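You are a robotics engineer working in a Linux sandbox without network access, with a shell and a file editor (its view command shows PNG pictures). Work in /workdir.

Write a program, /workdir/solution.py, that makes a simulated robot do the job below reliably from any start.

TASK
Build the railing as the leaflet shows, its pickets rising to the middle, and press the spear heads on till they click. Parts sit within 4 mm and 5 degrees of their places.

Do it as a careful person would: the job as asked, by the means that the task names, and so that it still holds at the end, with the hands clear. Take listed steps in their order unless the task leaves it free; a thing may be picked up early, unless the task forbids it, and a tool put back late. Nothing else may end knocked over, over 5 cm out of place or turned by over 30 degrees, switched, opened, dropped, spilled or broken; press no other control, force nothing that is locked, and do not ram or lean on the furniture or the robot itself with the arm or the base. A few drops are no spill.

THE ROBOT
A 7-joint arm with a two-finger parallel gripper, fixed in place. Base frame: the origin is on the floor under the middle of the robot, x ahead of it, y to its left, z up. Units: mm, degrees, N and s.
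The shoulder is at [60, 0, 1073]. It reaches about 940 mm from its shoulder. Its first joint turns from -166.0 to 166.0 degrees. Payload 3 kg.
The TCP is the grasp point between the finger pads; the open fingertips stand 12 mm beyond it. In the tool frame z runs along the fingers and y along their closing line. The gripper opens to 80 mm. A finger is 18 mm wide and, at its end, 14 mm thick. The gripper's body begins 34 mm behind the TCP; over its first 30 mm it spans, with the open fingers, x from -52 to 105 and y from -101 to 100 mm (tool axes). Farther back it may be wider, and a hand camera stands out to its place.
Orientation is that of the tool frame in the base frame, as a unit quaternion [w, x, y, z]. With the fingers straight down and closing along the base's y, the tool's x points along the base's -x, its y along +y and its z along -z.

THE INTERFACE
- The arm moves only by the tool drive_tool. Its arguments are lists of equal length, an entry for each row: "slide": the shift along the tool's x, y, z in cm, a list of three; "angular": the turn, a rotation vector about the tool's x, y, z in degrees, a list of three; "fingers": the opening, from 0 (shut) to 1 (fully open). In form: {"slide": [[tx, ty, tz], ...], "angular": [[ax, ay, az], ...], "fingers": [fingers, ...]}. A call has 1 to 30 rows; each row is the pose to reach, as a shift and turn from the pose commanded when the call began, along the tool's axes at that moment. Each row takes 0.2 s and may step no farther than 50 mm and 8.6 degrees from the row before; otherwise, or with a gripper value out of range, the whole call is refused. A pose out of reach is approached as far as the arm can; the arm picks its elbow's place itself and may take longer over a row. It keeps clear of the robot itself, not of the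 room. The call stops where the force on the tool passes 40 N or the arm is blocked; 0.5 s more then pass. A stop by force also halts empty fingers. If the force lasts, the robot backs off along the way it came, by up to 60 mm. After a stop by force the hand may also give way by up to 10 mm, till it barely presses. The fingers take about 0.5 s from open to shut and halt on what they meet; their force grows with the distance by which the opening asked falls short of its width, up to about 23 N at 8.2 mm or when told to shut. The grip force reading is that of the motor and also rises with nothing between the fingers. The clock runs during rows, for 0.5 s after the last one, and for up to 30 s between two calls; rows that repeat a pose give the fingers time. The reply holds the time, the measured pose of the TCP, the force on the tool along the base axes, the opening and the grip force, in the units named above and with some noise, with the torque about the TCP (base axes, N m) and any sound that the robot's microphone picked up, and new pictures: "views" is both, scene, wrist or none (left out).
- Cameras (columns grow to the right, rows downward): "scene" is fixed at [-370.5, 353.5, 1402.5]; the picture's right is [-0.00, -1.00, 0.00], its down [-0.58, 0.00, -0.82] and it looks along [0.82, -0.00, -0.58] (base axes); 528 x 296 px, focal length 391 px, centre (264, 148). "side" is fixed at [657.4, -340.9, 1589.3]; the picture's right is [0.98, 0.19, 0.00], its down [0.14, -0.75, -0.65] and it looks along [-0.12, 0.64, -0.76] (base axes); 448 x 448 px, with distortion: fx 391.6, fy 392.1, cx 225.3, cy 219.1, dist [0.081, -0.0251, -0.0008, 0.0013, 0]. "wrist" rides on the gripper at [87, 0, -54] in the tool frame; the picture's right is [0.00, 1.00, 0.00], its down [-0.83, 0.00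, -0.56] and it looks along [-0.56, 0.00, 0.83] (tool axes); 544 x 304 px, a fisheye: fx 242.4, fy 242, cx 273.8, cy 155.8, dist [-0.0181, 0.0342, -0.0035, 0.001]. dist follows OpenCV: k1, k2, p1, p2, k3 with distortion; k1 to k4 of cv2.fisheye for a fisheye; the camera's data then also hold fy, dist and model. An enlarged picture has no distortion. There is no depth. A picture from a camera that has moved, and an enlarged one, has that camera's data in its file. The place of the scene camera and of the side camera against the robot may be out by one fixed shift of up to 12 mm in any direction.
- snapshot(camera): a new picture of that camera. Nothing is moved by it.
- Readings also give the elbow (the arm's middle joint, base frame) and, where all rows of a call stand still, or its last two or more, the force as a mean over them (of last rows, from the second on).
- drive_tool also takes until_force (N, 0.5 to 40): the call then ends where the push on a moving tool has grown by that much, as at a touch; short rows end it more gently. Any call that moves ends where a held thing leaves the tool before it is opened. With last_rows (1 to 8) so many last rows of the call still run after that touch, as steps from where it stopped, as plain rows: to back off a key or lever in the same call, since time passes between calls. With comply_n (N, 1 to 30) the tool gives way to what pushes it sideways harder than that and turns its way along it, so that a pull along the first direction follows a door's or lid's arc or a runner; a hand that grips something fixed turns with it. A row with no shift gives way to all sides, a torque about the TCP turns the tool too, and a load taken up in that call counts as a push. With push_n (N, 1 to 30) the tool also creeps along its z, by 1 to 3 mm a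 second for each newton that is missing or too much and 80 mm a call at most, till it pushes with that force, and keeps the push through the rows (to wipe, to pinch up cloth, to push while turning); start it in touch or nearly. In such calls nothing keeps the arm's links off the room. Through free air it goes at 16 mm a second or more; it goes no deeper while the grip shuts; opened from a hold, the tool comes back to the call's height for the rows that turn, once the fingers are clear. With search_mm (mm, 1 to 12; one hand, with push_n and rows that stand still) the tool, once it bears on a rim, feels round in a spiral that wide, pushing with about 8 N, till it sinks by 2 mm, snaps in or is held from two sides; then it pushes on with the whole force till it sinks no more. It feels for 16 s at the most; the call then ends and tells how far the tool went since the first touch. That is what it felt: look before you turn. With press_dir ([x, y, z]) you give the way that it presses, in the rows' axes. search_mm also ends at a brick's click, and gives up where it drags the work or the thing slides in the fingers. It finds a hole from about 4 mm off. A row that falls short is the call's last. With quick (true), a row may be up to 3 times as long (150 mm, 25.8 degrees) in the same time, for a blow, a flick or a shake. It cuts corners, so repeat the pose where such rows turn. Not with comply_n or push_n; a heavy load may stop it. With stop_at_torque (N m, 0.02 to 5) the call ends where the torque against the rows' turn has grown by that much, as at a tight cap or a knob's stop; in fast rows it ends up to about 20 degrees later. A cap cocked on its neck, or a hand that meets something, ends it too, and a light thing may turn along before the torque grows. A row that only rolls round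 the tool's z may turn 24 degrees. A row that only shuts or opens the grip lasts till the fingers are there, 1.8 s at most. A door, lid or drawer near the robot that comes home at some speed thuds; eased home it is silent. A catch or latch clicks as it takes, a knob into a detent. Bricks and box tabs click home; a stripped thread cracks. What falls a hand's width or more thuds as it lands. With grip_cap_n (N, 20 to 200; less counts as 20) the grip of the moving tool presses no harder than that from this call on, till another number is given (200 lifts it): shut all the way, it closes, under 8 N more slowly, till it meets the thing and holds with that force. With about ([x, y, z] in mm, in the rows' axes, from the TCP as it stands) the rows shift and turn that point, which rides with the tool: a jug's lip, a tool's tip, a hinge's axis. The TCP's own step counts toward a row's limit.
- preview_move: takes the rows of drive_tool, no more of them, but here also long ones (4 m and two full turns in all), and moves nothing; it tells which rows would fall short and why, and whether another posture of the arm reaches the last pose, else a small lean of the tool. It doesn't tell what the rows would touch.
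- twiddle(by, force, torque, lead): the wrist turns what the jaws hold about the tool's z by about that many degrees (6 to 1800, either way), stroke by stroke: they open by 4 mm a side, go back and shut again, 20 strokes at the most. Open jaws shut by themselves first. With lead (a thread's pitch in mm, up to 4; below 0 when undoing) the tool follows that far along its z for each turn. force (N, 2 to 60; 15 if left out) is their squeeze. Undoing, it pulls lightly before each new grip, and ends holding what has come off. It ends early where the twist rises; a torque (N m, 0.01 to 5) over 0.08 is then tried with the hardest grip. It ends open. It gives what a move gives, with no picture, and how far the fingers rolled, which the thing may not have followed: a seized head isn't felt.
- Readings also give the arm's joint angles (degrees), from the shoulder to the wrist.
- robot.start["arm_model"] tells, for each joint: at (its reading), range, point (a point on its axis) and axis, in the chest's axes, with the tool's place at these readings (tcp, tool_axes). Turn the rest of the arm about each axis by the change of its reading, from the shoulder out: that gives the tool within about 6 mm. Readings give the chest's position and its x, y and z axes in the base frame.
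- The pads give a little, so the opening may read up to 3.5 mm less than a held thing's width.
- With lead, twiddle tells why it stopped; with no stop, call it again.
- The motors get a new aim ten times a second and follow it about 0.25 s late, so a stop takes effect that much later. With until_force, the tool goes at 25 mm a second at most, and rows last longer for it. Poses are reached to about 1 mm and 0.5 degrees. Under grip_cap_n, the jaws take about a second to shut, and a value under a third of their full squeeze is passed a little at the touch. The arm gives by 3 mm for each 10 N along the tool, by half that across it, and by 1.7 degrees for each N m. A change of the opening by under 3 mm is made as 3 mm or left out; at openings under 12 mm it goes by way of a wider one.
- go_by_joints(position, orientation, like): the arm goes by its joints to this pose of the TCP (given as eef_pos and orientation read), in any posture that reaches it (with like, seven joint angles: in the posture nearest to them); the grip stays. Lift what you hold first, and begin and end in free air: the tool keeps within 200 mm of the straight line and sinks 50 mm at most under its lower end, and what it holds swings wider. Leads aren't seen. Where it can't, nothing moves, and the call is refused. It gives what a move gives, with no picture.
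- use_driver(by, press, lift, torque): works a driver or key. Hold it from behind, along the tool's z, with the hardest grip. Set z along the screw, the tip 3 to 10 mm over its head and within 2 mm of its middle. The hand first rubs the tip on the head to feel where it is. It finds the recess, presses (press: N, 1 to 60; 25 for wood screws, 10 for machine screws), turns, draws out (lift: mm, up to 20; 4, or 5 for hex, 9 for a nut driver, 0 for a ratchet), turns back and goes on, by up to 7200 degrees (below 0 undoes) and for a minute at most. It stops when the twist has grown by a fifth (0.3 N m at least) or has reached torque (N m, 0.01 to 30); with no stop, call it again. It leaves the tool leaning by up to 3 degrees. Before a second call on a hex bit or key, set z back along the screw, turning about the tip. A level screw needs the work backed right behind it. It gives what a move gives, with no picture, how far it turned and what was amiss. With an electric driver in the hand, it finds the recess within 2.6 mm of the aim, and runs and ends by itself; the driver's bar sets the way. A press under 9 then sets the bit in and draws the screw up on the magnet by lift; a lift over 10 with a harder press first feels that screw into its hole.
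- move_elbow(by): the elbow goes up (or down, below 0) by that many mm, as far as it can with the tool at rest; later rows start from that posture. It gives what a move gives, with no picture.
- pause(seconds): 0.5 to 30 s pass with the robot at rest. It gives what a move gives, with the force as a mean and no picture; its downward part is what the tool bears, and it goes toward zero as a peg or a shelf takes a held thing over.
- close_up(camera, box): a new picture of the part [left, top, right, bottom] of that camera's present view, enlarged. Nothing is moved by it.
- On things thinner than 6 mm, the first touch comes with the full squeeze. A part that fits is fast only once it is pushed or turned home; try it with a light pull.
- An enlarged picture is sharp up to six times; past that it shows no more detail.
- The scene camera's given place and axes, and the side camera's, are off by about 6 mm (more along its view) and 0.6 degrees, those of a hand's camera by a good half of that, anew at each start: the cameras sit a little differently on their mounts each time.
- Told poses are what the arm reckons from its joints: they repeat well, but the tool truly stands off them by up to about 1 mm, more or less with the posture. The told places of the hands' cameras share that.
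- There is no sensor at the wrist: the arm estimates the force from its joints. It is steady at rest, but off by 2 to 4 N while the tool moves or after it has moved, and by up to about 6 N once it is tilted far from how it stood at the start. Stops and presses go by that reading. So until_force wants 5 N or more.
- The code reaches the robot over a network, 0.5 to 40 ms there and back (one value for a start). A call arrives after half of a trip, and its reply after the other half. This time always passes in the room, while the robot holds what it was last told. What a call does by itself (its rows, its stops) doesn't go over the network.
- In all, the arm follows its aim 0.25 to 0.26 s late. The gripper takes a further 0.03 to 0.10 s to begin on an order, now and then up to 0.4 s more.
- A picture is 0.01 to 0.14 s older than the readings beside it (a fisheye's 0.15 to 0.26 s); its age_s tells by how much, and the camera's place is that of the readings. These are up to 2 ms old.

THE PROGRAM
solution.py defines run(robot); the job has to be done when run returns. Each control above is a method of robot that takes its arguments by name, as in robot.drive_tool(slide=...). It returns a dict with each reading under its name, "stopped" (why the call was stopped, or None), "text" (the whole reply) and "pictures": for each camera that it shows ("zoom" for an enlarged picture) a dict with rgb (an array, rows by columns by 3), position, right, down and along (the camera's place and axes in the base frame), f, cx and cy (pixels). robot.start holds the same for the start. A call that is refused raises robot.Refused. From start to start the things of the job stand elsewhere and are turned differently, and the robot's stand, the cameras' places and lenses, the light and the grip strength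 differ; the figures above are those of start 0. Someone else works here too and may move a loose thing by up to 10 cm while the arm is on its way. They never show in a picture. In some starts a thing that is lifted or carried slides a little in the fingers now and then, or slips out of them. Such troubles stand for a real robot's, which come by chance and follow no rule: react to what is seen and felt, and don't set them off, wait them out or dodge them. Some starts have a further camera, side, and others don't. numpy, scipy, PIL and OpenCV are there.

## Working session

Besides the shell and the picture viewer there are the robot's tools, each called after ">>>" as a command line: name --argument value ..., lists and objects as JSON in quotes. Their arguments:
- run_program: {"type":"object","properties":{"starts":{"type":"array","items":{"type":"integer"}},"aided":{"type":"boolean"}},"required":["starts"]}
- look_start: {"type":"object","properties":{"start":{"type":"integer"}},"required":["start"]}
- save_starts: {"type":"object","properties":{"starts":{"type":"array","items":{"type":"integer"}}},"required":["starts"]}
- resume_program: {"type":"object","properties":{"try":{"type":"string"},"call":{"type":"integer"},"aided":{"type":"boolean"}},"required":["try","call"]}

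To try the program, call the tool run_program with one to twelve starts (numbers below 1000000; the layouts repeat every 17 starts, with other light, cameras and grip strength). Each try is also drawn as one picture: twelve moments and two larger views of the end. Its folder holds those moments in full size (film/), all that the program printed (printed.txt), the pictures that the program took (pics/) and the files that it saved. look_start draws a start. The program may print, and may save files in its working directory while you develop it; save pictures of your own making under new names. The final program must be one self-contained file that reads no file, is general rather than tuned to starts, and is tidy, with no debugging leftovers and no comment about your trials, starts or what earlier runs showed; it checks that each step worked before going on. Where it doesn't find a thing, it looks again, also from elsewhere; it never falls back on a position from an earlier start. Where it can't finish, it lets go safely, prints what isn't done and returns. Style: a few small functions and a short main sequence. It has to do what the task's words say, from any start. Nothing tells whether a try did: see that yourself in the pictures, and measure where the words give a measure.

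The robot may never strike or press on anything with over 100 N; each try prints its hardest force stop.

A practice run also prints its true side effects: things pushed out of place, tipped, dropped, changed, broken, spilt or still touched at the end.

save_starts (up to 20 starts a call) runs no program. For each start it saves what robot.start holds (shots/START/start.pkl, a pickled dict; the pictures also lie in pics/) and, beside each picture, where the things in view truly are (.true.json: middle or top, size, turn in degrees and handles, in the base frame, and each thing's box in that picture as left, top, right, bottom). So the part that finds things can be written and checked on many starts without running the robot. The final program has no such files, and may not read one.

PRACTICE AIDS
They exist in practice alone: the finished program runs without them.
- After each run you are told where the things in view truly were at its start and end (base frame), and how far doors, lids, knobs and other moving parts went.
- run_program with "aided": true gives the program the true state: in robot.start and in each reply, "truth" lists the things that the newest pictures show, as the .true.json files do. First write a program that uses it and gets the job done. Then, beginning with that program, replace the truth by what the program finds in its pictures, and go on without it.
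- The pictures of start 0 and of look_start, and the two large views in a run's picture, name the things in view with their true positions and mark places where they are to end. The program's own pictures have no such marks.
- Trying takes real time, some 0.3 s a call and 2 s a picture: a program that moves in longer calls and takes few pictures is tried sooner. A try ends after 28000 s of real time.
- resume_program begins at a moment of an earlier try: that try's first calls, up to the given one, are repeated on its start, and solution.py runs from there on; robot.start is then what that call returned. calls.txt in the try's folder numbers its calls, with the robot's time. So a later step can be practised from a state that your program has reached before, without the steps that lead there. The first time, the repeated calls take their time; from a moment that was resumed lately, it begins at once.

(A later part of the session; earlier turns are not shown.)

>>> run_program --starts '[122,123,124,125,126,127,129,147]' --aided true

```text
start 122: the program ran to its end; ended at 998 s after 587 calls; force stops 0; side effects: none; picture: runs/036_start122/film.png
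truly, at the start (base frame, mm): bottom rail middle [398.0, 490.0, 759.0], turned -41.0 degrees; short picket middle [185.0, 744.0, 830.0], turned -43.0 degrees; medium picket middle [278.0, 659.0, 840.0], turned -43.0 degrees; long picket middle [155.0, 772.0, 850.0], turned -43.0 degrees; medium picket middle [216.0, 716.0, 840.0], turned -43.0 degrees; short picket middle [247.0, 687.0, 830.0], turned -43.0 degrees; cast collar middle [52.0, 687.0, 765.0], turned 111.0 degrees; cast collar middle [271.0, 777.0, 765.0], turned 71.0 degrees; cast collar middle [52.0, 573.0, 765.0], turned -142.0 degrees; channel rail middle [296.0, 428.0, 759.0], turned -43.0 degrees; flat rail middle [258.0, 387.0, 756.0], turned -43.0 degrees; iron ring middle [620.0, 276.0, 774.0], turned -38.0 degrees; iron ring middle [655.0, 320.0, 774.0], turned -38.0 degrees; iron ring middle [686.0, 224.0, 774.0], turned -38.0 degrees; iron ring middle [721.0, 268.0, 774.0], turned -38.0 degrees; spear head middle [571.0, 540.0, 749.0], turned 146.0 degrees
truly, at the end (base frame, mm): bottom rail middle [398.0, 490.0, 759.0], turned -41.0 degrees; short picket middle [494.0, 406.0, 837.0], turned -131.0 degrees; medium picket middle [349.0, 533.0, 847.0], turned -41.0 degrees; long picket middle [397.0, 490.0, 857.0], turned 139.0 degrees; medium picket middle [446.0, 449.0, 847.0], turned -41.0 degrees; short picket middle [301.0, 575.0, 837.0], turned -131.0 degrees; cast collar middle [300.0, 575.0, 803.0], turned 139.0 degrees; cast collar middle [494.0, 407.0, 803.0], turned -131.0 degrees; cast collar middle [397.0, 490.0, 803.0], turned -130.0 degrees; channel rail middle [397.0, 491.0, 833.0], turned -41.0 degrees; flat rail middle [397.0, 491.0, 887.0], turned -41.0 degrees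; iron ring middle [373.0, 512.0, 859.0], turned 143.0 degrees; iron ring middle [470.0, 426.0, 859.0], turned -41.0 degrees; iron ring middle [326.0, 554.0, 859.0], turned 139.0 degrees; iron ring middle [421.0, 470.0, 859.0], turned 139.0 degrees; spear head middle [301.0, 575.0, 931.0], turned 139.0 degrees

start 123: the program ran to its end; ended at 1155 s after 671 calls; force stops 0; side effects: none; picture: runs/036_start123/film.png
truly, at the start (base frame, mm): bottom rail middle [385.0, 489.0, 759.0], turned -41.0 degrees; short picket middle [166.0, 741.0, 830.0], turned -24.0 degrees; medium picket middle [281.0, 689.0, 840.0], turned -24.0 degrees; long picket middle [128.0, 758.0, 850.0], turned -24.0 degrees; medium picket middle [204.0, 723.0, 840.0], turned -24.0 degrees; short picket middle [243.0, 706.0, 830.0], turned -24.0 degrees; cast collar middle [125.0, 540.0, 765.0], turned 43.0 degrees; cast collar middle [178.0, 581.0, 765.0], turned 170.0 degrees; cast collar middle [422.0, 658.0, 765.0], turned -36.0 degrees; channel rail middle [287.0, 389.0, 759.0], turned -40.0 degrees; flat rail middle [251.0, 346.0, 756.0], turned -40.0 degrees; iron ring middle [584.0, 236.0, 774.0], turned -10.0 degrees; iron ring middle [594.0, 291.0, 774.0], turned -10.0 degrees; iron ring middle [667.0, 222.0, 774.0], turned -10.0 degrees; iron ring middle [677.0, 277.0, 774.0], turned -10.0 degrees; spear head middle [696.0, 98.0, 749.0], turned 48.0 degrees
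truly, at the end (base frame, mm): bottom rail middle [385.0, 489.0, 759.0], turned -41.0 degrees; short picket middle [481.0, 404.0, 837.0], turned -131.0 degrees; medium picket middle [337.0, 531.0, 847.0], turned -41.0 degrees; long picket middle [385.0, 488.0, 857.0], turned -131.0 degrees; medium picket middle [433.0, 447.0, 847.0], turned -41.0 degrees; short picket middle [289.0, 573.0, 837.0], turned -131.0 degrees; cast collar middle [289.0, 573.0, 803.0], turned -41.0 degrees; cast collar middle [385.0, 488.0, 803.0], turned 48.0 degrees; cast collar middle [481.0, 404.0, 803.0], turned -131.0 degrees; channel rail middle [385.0, 489.0, 833.0], turned 139.0 degrees; flat rail middle [385.0, 489.0, 887.0], turned -41.0 degrees; iron ring middle [410.0, 469.0, 859.0], turned -41.0 degrees; iron ring middle [458.0, 426.0, 859.0], turned 139.0 degrees; iron ring middle [314.0, 551.0, 859.0], turned 139.0 degrees; iron ring middle [362.0, 509.0, 859.0], turned 139.0 degrees; spear head middle [289.0, 573.0, 931.0], turned 139.0 degrees

start 124: the program ran to its end; ended at 928 s after 552 calls; force stops 0; side effects: none; picture: runs/036_start124/film.png
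truly, at the start (base frame, mm): bottom rail middle [534.0, 480.0, 759.0], turned 150.0 degrees; short picket middle [292.0, 726.0, 830.0], turned -45.0 degrees; medium picket middle [381.0, 637.0, 840.0], turned -45.0 degrees; long picket middle [262.0, 756.0, 850.0], turned -45.0 degrees; medium picket middle [322.0, 696.0, 840.0], turned -45.0 degrees; short picket middle [351.0, 667.0, 830.0], turned -45.0 degrees; cast collar middle [250.0, 446.0, 765.0], turned 2.0 degrees; cast collar middle [267.0, 604.0, 765.0], turned -79.0 degrees; cast collar middle [583.0, 723.0, 765.0], turned -163.0 degrees; channel rail middle [458.0, 344.0, 759.0], turned -42.0 degrees; flat rail middle [421.0, 302.0, 756.0], turned -42.0 degrees; iron ring middle [763.0, 262.0, 774.0], turned -78.0 degrees; iron ring middle [818.0, 274.0, 774.0], turned -78.0 degrees; iron ring middle [781.0, 180.0, 774.0], turned -78.0 degrees; iron ring middle [836.0, 192.0, 774.0], turned -78.0 degrees; spear head middle [590.0, 171.0, 749.0], turned 121.0 degrees
truly, at the end (base frame, mm): bottom rail middle [534.0, 480.0, 759.0], turned 150.0 degrees; short picket middle [423.0, 544.0, 837.0], turned 60.0 degrees; medium picket middle [590.0, 448.0, 847.0], turned 60.0 degrees; long picket middle [534.0, 480.0, 857.0], turned -120.0 degrees; medium picket middle [479.0, 512.0, 847.0], turned 60.0 degrees; short picket middle [646.0, 417.0, 837.0], turned -30.0 degrees; cast collar middle [423.0, 544.0, 803.0], turned -30.0 degrees; cast collar middle [535.0, 481.0, 803.0], turned -122.0 degrees; cast collar middle [645.0, 417.0, 803.0], turned -30.0 degrees; channel rail middle [534.0, 481.0, 833.0], turned 150.0 degrees; flat rail middle [535.0, 481.0, 887.0], turned -30.0 degrees; iron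 ring middle [563.0, 464.0, 859.0], turned 150.0 degrees; iron ring middle [451.0, 528.0, 859.0], turned -31.0 degrees; iron ring middle [619.0, 433.0, 859.0], turned -30.0 degrees; iron ring middle [506.0, 497.0, 859.0], turned -30.0 degrees; spear head middle [534.0, 480.0, 971.0], turned -120.0 degrees

start 125: the program ran to its end; ended at 990 s after 588 calls; force stops 0; side effects: none; picture: runs/036_start125/film.png
truly, at the start (base frame, mm): bottom rail middle [466.0, 570.0, 759.0], turned 47.0 degrees; short picket middle [339.0, 789.0, 830.0], turned -68.0 degrees; medium picket middle [386.0, 672.0, 840.0], turned -68.0 degrees; long picket middle [324.0, 828.0, 850.0], turned -68.0 degrees; medium picket middle [355.0, 750.0, 840.0], turned -68.0 degrees; short picket middle [371.0, 711.0, 830.0], turned -68.0 degrees; cast collar middle [242.0, 669.0, 765.0], turned 129.0 degrees; cast collar middle [225.0, 490.0, 765.0], turned 4.0 degrees; cast collar middle [130.0, 515.0, 765.0], turned -95.0 degrees; channel rail middle [374.0, 352.0, 759.0], turned -51.0 degrees; flat rail middle [330.0, 317.0, 756.0], turned -51.0 degrees; iron ring middle [622.0, 198.0, 774.0], turned -55.0 degrees; iron ring middle [667.0, 230.0, 774.0], turned -55.0 degrees; iron ring middle [670.0, 129.0, 774.0], turned -55.0 degrees; iron ring middle [716.0, 161.0, 774.0], turned -55.0 degrees; spear head middle [653.0, 340.0, 749.0], turned 22.0 degrees
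truly, at the end (base frame, mm): bottom rail middle [466.0, 570.0, 759.0], turned 47.0 degrees; short picket middle [379.0, 477.0, 837.0], turned -43.0 degrees; medium picket middle [510.0, 617.0, 847.0], turned -133.0 degrees; long picket middle [466.0, 570.0, 857.0], turned -133.0 degrees; medium picket middle [422.0, 524.0, 847.0], turned -133.0 degrees; short picket middle [553.0, 664.0, 837.0], turned -133.0 degrees; cast collar middle [553.0, 664.0, 803.0], turned 46.0 degrees; cast collar middle [378.0, 477.0, 803.0], turned 47.0 degrees; cast collar middle [466.0, 570.0, 803.0], turned 137.0 degrees; channel rail middle [466.0, 570.0, 833.0], turned -133.0 degrees; flat rail middle [466.0, 571.0, 887.0], turned -133.0 degrees; iron ring middle [488.0, 593.0, 859.0], turned -133.0 degrees; iron ring middle [532.0, 641.0, 859.0], turned 47.0 degrees; iron ring middle [401.0, 501.0, 859.0], turned -133.0 degrees; iron ring middle [445.0, 546.0, 859.0], turned 47.0 degrees; spear head middle [466.0, 570.0, 971.0], turned -43.0 degrees

start 126: the program ran to its end; ended at 958 s after 564 calls; force stops 0; side effects: none; picture: runs/036_start126/film.png
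truly, at the start (base frame, mm): bottom rail middle [518.0, 454.0, 759.0], turned 138.0 degrees; short picket middle [279.0, 749.0, 830.0], turned -81.0 degrees; medium picket middle [299.0, 624.0, 840.0], turned -81.0 degrees; long picket middle [272.0, 790.0, 850.0], turned -81.0 degrees; medium picket middle [286.0, 707.0, 840.0], turned -81.0 degrees; short picket middle [293.0, 666.0, 830.0], turned -81.0 degrees; cast collar middle [132.0, 559.0, 765.0], turned 8.0 degrees; cast collar middle [59.0, 640.0, 765.0], turned 20.0 degrees; cast collar middle [347.0, 452.0, 765.0], turned -150.0 degrees; channel rail middle [320.0, 319.0, 759.0], turned -41.0 degrees; flat rail middle [283.0, 277.0, 756.0], turned -41.0 degrees; iron ring middle [661.0, 257.0, 774.0], turned -43.0 degrees; iron ring middle [699.0, 298.0, 774.0], turned -43.0 degrees; iron ring middle [722.0, 200.0, 774.0], turned -43.0 degrees; iron ring middle [761.0, 241.0, 774.0], turned -43.0 degrees; spear head middle [427.0, 135.0, 749.0], turned -73.0 degrees
truly, at the end (base frame, mm): bottom rail middle [518.0, 454.0, 759.0], turned 138.0 degrees; short picket middle [423.0, 541.0, 837.0], turned 47.0 degrees; medium picket middle [565.0, 411.0, 847.0], turned -43.0 degrees; long picket middle [517.0, 454.0, 857.0], turned -42.0 degrees; medium picket middle [471.0, 498.0, 847.0], turned -42.0 degrees; short picket middle [612.0, 367.0, 837.0], turned -133.0 degrees; cast collar middle [423.0, 541.0, 803.0], turned 137.0 degrees; cast collar middle [612.0, 368.0, 803.0], turned -133.0 degrees; cast collar middle [517.0, 454.0, 803.0], turned -44.0 degrees; channel rail middle [517.0, 454.0, 833.0], turned -43.0 degrees; flat rail middle [517.0, 454.0, 887.0], turned -43.0 degrees; iron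 ring middle [446.0, 520.0, 859.0], turned -43.0 degrees; iron ring middle [541.0, 432.0, 859.0], turned -44.0 degrees; iron ring middle [588.0, 388.0, 859.0], turned 137.0 degrees; iron ring middle [493.0, 477.0, 859.0], turned 138.0 degrees; spear head middle [517.0, 454.0, 971.0], turned -133.0 degrees

start 127: the program ran to its end; ended at 984 s after 556 calls; force stops 0; side effects: none; picture: runs/036_start127/film.png
truly, at the start (base frame, mm): bottom rail middle [386.0, 490.0, 759.0], turned -49.0 degrees; short picket middle [229.0, 838.0, 830.0], turned -45.0 degrees; medium picket middle [318.0, 749.0, 840.0], turned -45.0 degrees; long picket middle [199.0, 868.0, 850.0], turned -45.0 degrees; medium picket middle [258.0, 808.0, 840.0], turned -45.0 degrees; short picket middle [288.0, 779.0, 830.0], turned -45.0 degrees; cast collar middle [156.0, 779.0, 765.0], turned 95.0 degrees; cast collar middle [207.0, 644.0, 765.0], turned -54.0 degrees; cast collar middle [70.0, 562.0, 765.0], turned 148.0 degrees; channel rail middle [237.0, 461.0, 759.0], turned -46.0 degrees; flat rail middle [196.0, 422.0, 756.0], turned -46.0 degrees; iron ring middle [604.0, 395.0, 774.0], turned -67.0 degrees; iron ring middle [656.0, 417.0, 774.0], turned -67.0 degrees; iron ring middle [637.0, 318.0, 774.0], turned -67.0 degrees; iron ring middle [688.0, 339.0, 774.0], turned -67.0 degrees; spear head middle [477.0, 265.0, 749.0], turned 21.0 degrees
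truly, at the end (base frame, mm): bottom rail middle [386.0, 490.0, 759.0], turned -49.0 degrees; short picket middle [471.0, 394.0, 837.0], turned 41.0 degrees; medium picket middle [344.0, 538.0, 847.0], turned 41.0 degrees; long picket middle [387.0, 490.0, 857.0], turned 41.0 degrees; medium picket middle [429.0, 442.0, 847.0], turned 41.0 degrees; short picket middle [302.0, 586.0, 837.0], turned -49.0 degrees; cast collar middle [472.0, 394.0, 803.0], turned -139.0 degrees; cast collar middle [387.0, 490.0, 803.0], turned -49.0 degrees; cast collar middle [303.0, 586.0, 803.0], turned 41.0 degrees; channel rail middle [386.0, 490.0, 833.0], turned 131.0 degrees; flat rail middle [387.0, 490.0, 887.0], turned -49.0 degrees; iron ring middle [407.0, 467.0, 859.0], turned 131.0 degrees; iron ring middle [450.0, 418.0, 859.0], turned 130.0 degrees; iron ring middle [324.0, 563.0, 859.0], turned -49.0 degrees; iron ring middle [367.0, 513.0, 859.0], turned 131.0 degrees; spear head middle [471.0, 393.0, 931.0], turned -49.0 degrees

start 129: the program ran to its end; ended at 1128 s after 650 calls; force stops 0; side effects: none; picture: runs/036_start129/film.png
truly, at the start (base frame, mm): bottom rail middle [731.0, 43.0, 759.0], turned 95.0 degrees; short picket middle [750.0, 419.0, 830.0], turned -77.0 degrees; medium picket middle [778.0, 297.0, 840.0], turned -77.0 degrees; long picket middle [740.0, 460.0, 850.0], turned -77.0 degrees; medium picket middle [759.0, 379.0, 840.0], turned -77.0 degrees; short picket middle [769.0, 338.0, 830.0], turned -77.0 degrees; cast collar middle [582.0, 558.0, 765.0], turned -80.0 degrees; cast collar middle [644.0, 332.0, 765.0], turned -103.0 degrees; cast collar middle [574.0, 467.0, 765.0], turned 149.0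 degrees; channel rail middle [532.0, 147.0, 759.0], turned -92.0 degrees; flat rail middle [476.0, 150.0, 756.0], turned -92.0 degrees; iron ring middle [689.0, -197.0, 774.0], turned -107.0 degrees; iron ring middle [743.0, -213.0, 774.0], turned -107.0 degrees; iron ring middle [665.0, -278.0, 774.0], turned -107.0 degrees; iron ring middle [719.0, -294.0, 774.0], turned -107.0 degrees; spear head middle [595.0, -4.0, 749.0], turned -30.0 degrees
truly, at the end (base frame, mm): bottom rail middle [731.0, 43.0, 759.0], turned 95.0 degrees; short picket middle [719.0, 170.0, 837.0], turned 5.0 degrees; medium picket middle [736.0, -21.0, 847.0], turned 5.0 degrees; long picket middle [731.0, 43.0, 857.0], turned 5.0 degrees; medium picket middle [725.0, 106.0, 847.0], turned -85.0 degrees; short picket middle [742.0, -85.0, 837.0], turned -85.0 degrees; cast collar middle [731.0, 43.0, 803.0], turned -83.0 degrees; cast collar middle [719.0, 170.0, 803.0], turned -83.0 degrees; cast collar middle [742.0, -85.0, 803.0], turned 2.0 degrees; channel rail middle [731.0, 43.0, 833.0], turned -85.0 degrees; flat rail middle [731.0, 43.0, 887.0], turned -85.0 degrees; iron ring middle [733.0, 11.0, 859.0], turned 96.0 degrees; iron ring middle [728.0, 75.0, 859.0], turned -85.0 degrees; iron ring middle [739.0, -54.0, 859.0], turned -85.0 degrees; iron ring middle [723.0, 139.0, 859.0], turned -85.0 degrees; spear head middle [736.0, -21.0, 951.0], turned -175.0 degrees

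start 147: the program ran to its end; ended at 961 s after 560 calls; force stops 0; side effects: none; picture: runs/036_start147/film.png
truly, at the start (base frame, mm): bottom rail middle [558.0, 582.0, 759.0], turned -137.0 degrees; short picket middle [315.0, 710.0, 830.0], turned -58.0 degrees; medium picket middle [383.0, 603.0, 840.0], turned -58.0 degrees; long picket middle [293.0, 745.0, 850.0], turned -58.0 degrees; medium picket middle [338.0, 674.0, 840.0], turned -58.0 degrees; short picket middle [360.0, 639.0, 830.0], turned -58.0 degrees; cast collar middle [188.0, 626.0, 765.0], turned -72.0 degrees; cast collar middle [277.0, 546.0, 765.0], turned 16.0 degrees; cast collar middle [433.0, 744.0, 765.0], turned 77.0 degrees; channel rail middle [467.0, 374.0, 759.0], turned -47.0 degrees; flat rail middle [426.0, 336.0, 756.0], turned -47.0 degrees; iron ring middle [757.0, 307.0, 774.0], turned -45.0 degrees; iron ring middle [796.0, 346.0, 774.0], turned -45.0 degrees; iron ring middle [816.0, 247.0, 774.0], turned -45.0 degrees; iron ring middle [856.0, 287.0, 774.0], turned -45.0 degrees; spear head middle [623.0, 98.0, 749.0], turned 137.0 degrees
truly, at the end (base frame, mm): bottom rail middle [558.0, 582.0, 759.0], turned -137.0 degrees; short picket middle [465.0, 494.0, 837.0], turned -137.0 degrees; medium picket middle [605.0, 625.0, 847.0], turned -137.0 degrees; long picket middle [559.0, 581.0, 857.0], turned -48.0 degrees; medium picket middle [512.0, 538.0, 847.0], turned -137.0 degrees; short picket middle [652.0, 669.0, 837.0], turned -46.0 degrees; cast collar middle [651.0, 669.0, 803.0], turned -42.0 degrees; cast collar middle [559.0, 581.0, 803.0], turned -48.0 degrees; cast collar middle [465.0, 493.0, 803.0], turned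 133.0 degrees; channel rail middle [559.0, 582.0, 833.0], turned -137.0 degrees; flat rail middle [559.0, 582.0, 887.0], turned -137.0 degrees; iron ring middle [629.0, 648.0, 859.0], turned 43.0 degrees; iron ring middle [536.0, 561.0, 859.0], turned 43.0 degrees; iron ring middle [582.0, 602.0, 859.0], turned -137.0 degrees; iron ring middle [488.0, 515.0, 859.0], turned -137.0 degrees; spear head middle [652.0, 669.0, 931.0], turned -136.0 degrees
```

```bash
cd /workdir && grep -E "TROUBLE" runs/036_start*/log.txt | head -40; ls src; wc -l src/*.py; cat tools/build.sh
```

```text
runs/036_start123/log.txt:TROUBLE a spear head is not where it was
runs/036_start123/log.txt:TROUBLE a spear head is held so that it cannot be put in its place
runs/036_start125/log.txt:TROUBLE a collar slipped out of the fingers
runs/036_start129/log.txt:TROUBLE a short picket slipped out of the fingers
runs/036_start129/log.txt:TROUBLE a collar slipped out of the fingers
00_head.py
05_dev.py
06_mode.py
10_shape.py
20_parts.py
25_hand.py
30_vision.py
35_table.py
40_chain.py
45_plan.py
50_arm.py
55_survey.py
60_work.py
70_dev.py
   64 src/00_head.py
   34 src/05_dev.py
    1 src/06_mode.py
   92 src/10_shape.py
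   75 src/20_parts.py
   96 src/25_hand.py
  343 src/30_vision.py
  243 src/35_table.py
   81 src/40_chain.py
  197 src/45_plan.py
   89 src/50_arm.py
   17 src/55_survey.py
  501 src/60_work.py
   18 src/70_dev.py
 1851 total
# build.sh [final]
cd /workdir
if [ "$1" = final ]; then cat src/*.py | grep -v '#DEV$' > solution.py; else cat src/*.py > solution.py; fi
python -c "import ast;ast.parse(open('/workdir/solution.py').read())"; python -m pyflakes solution.py 2>/dev/null; wc -l solution.py
```

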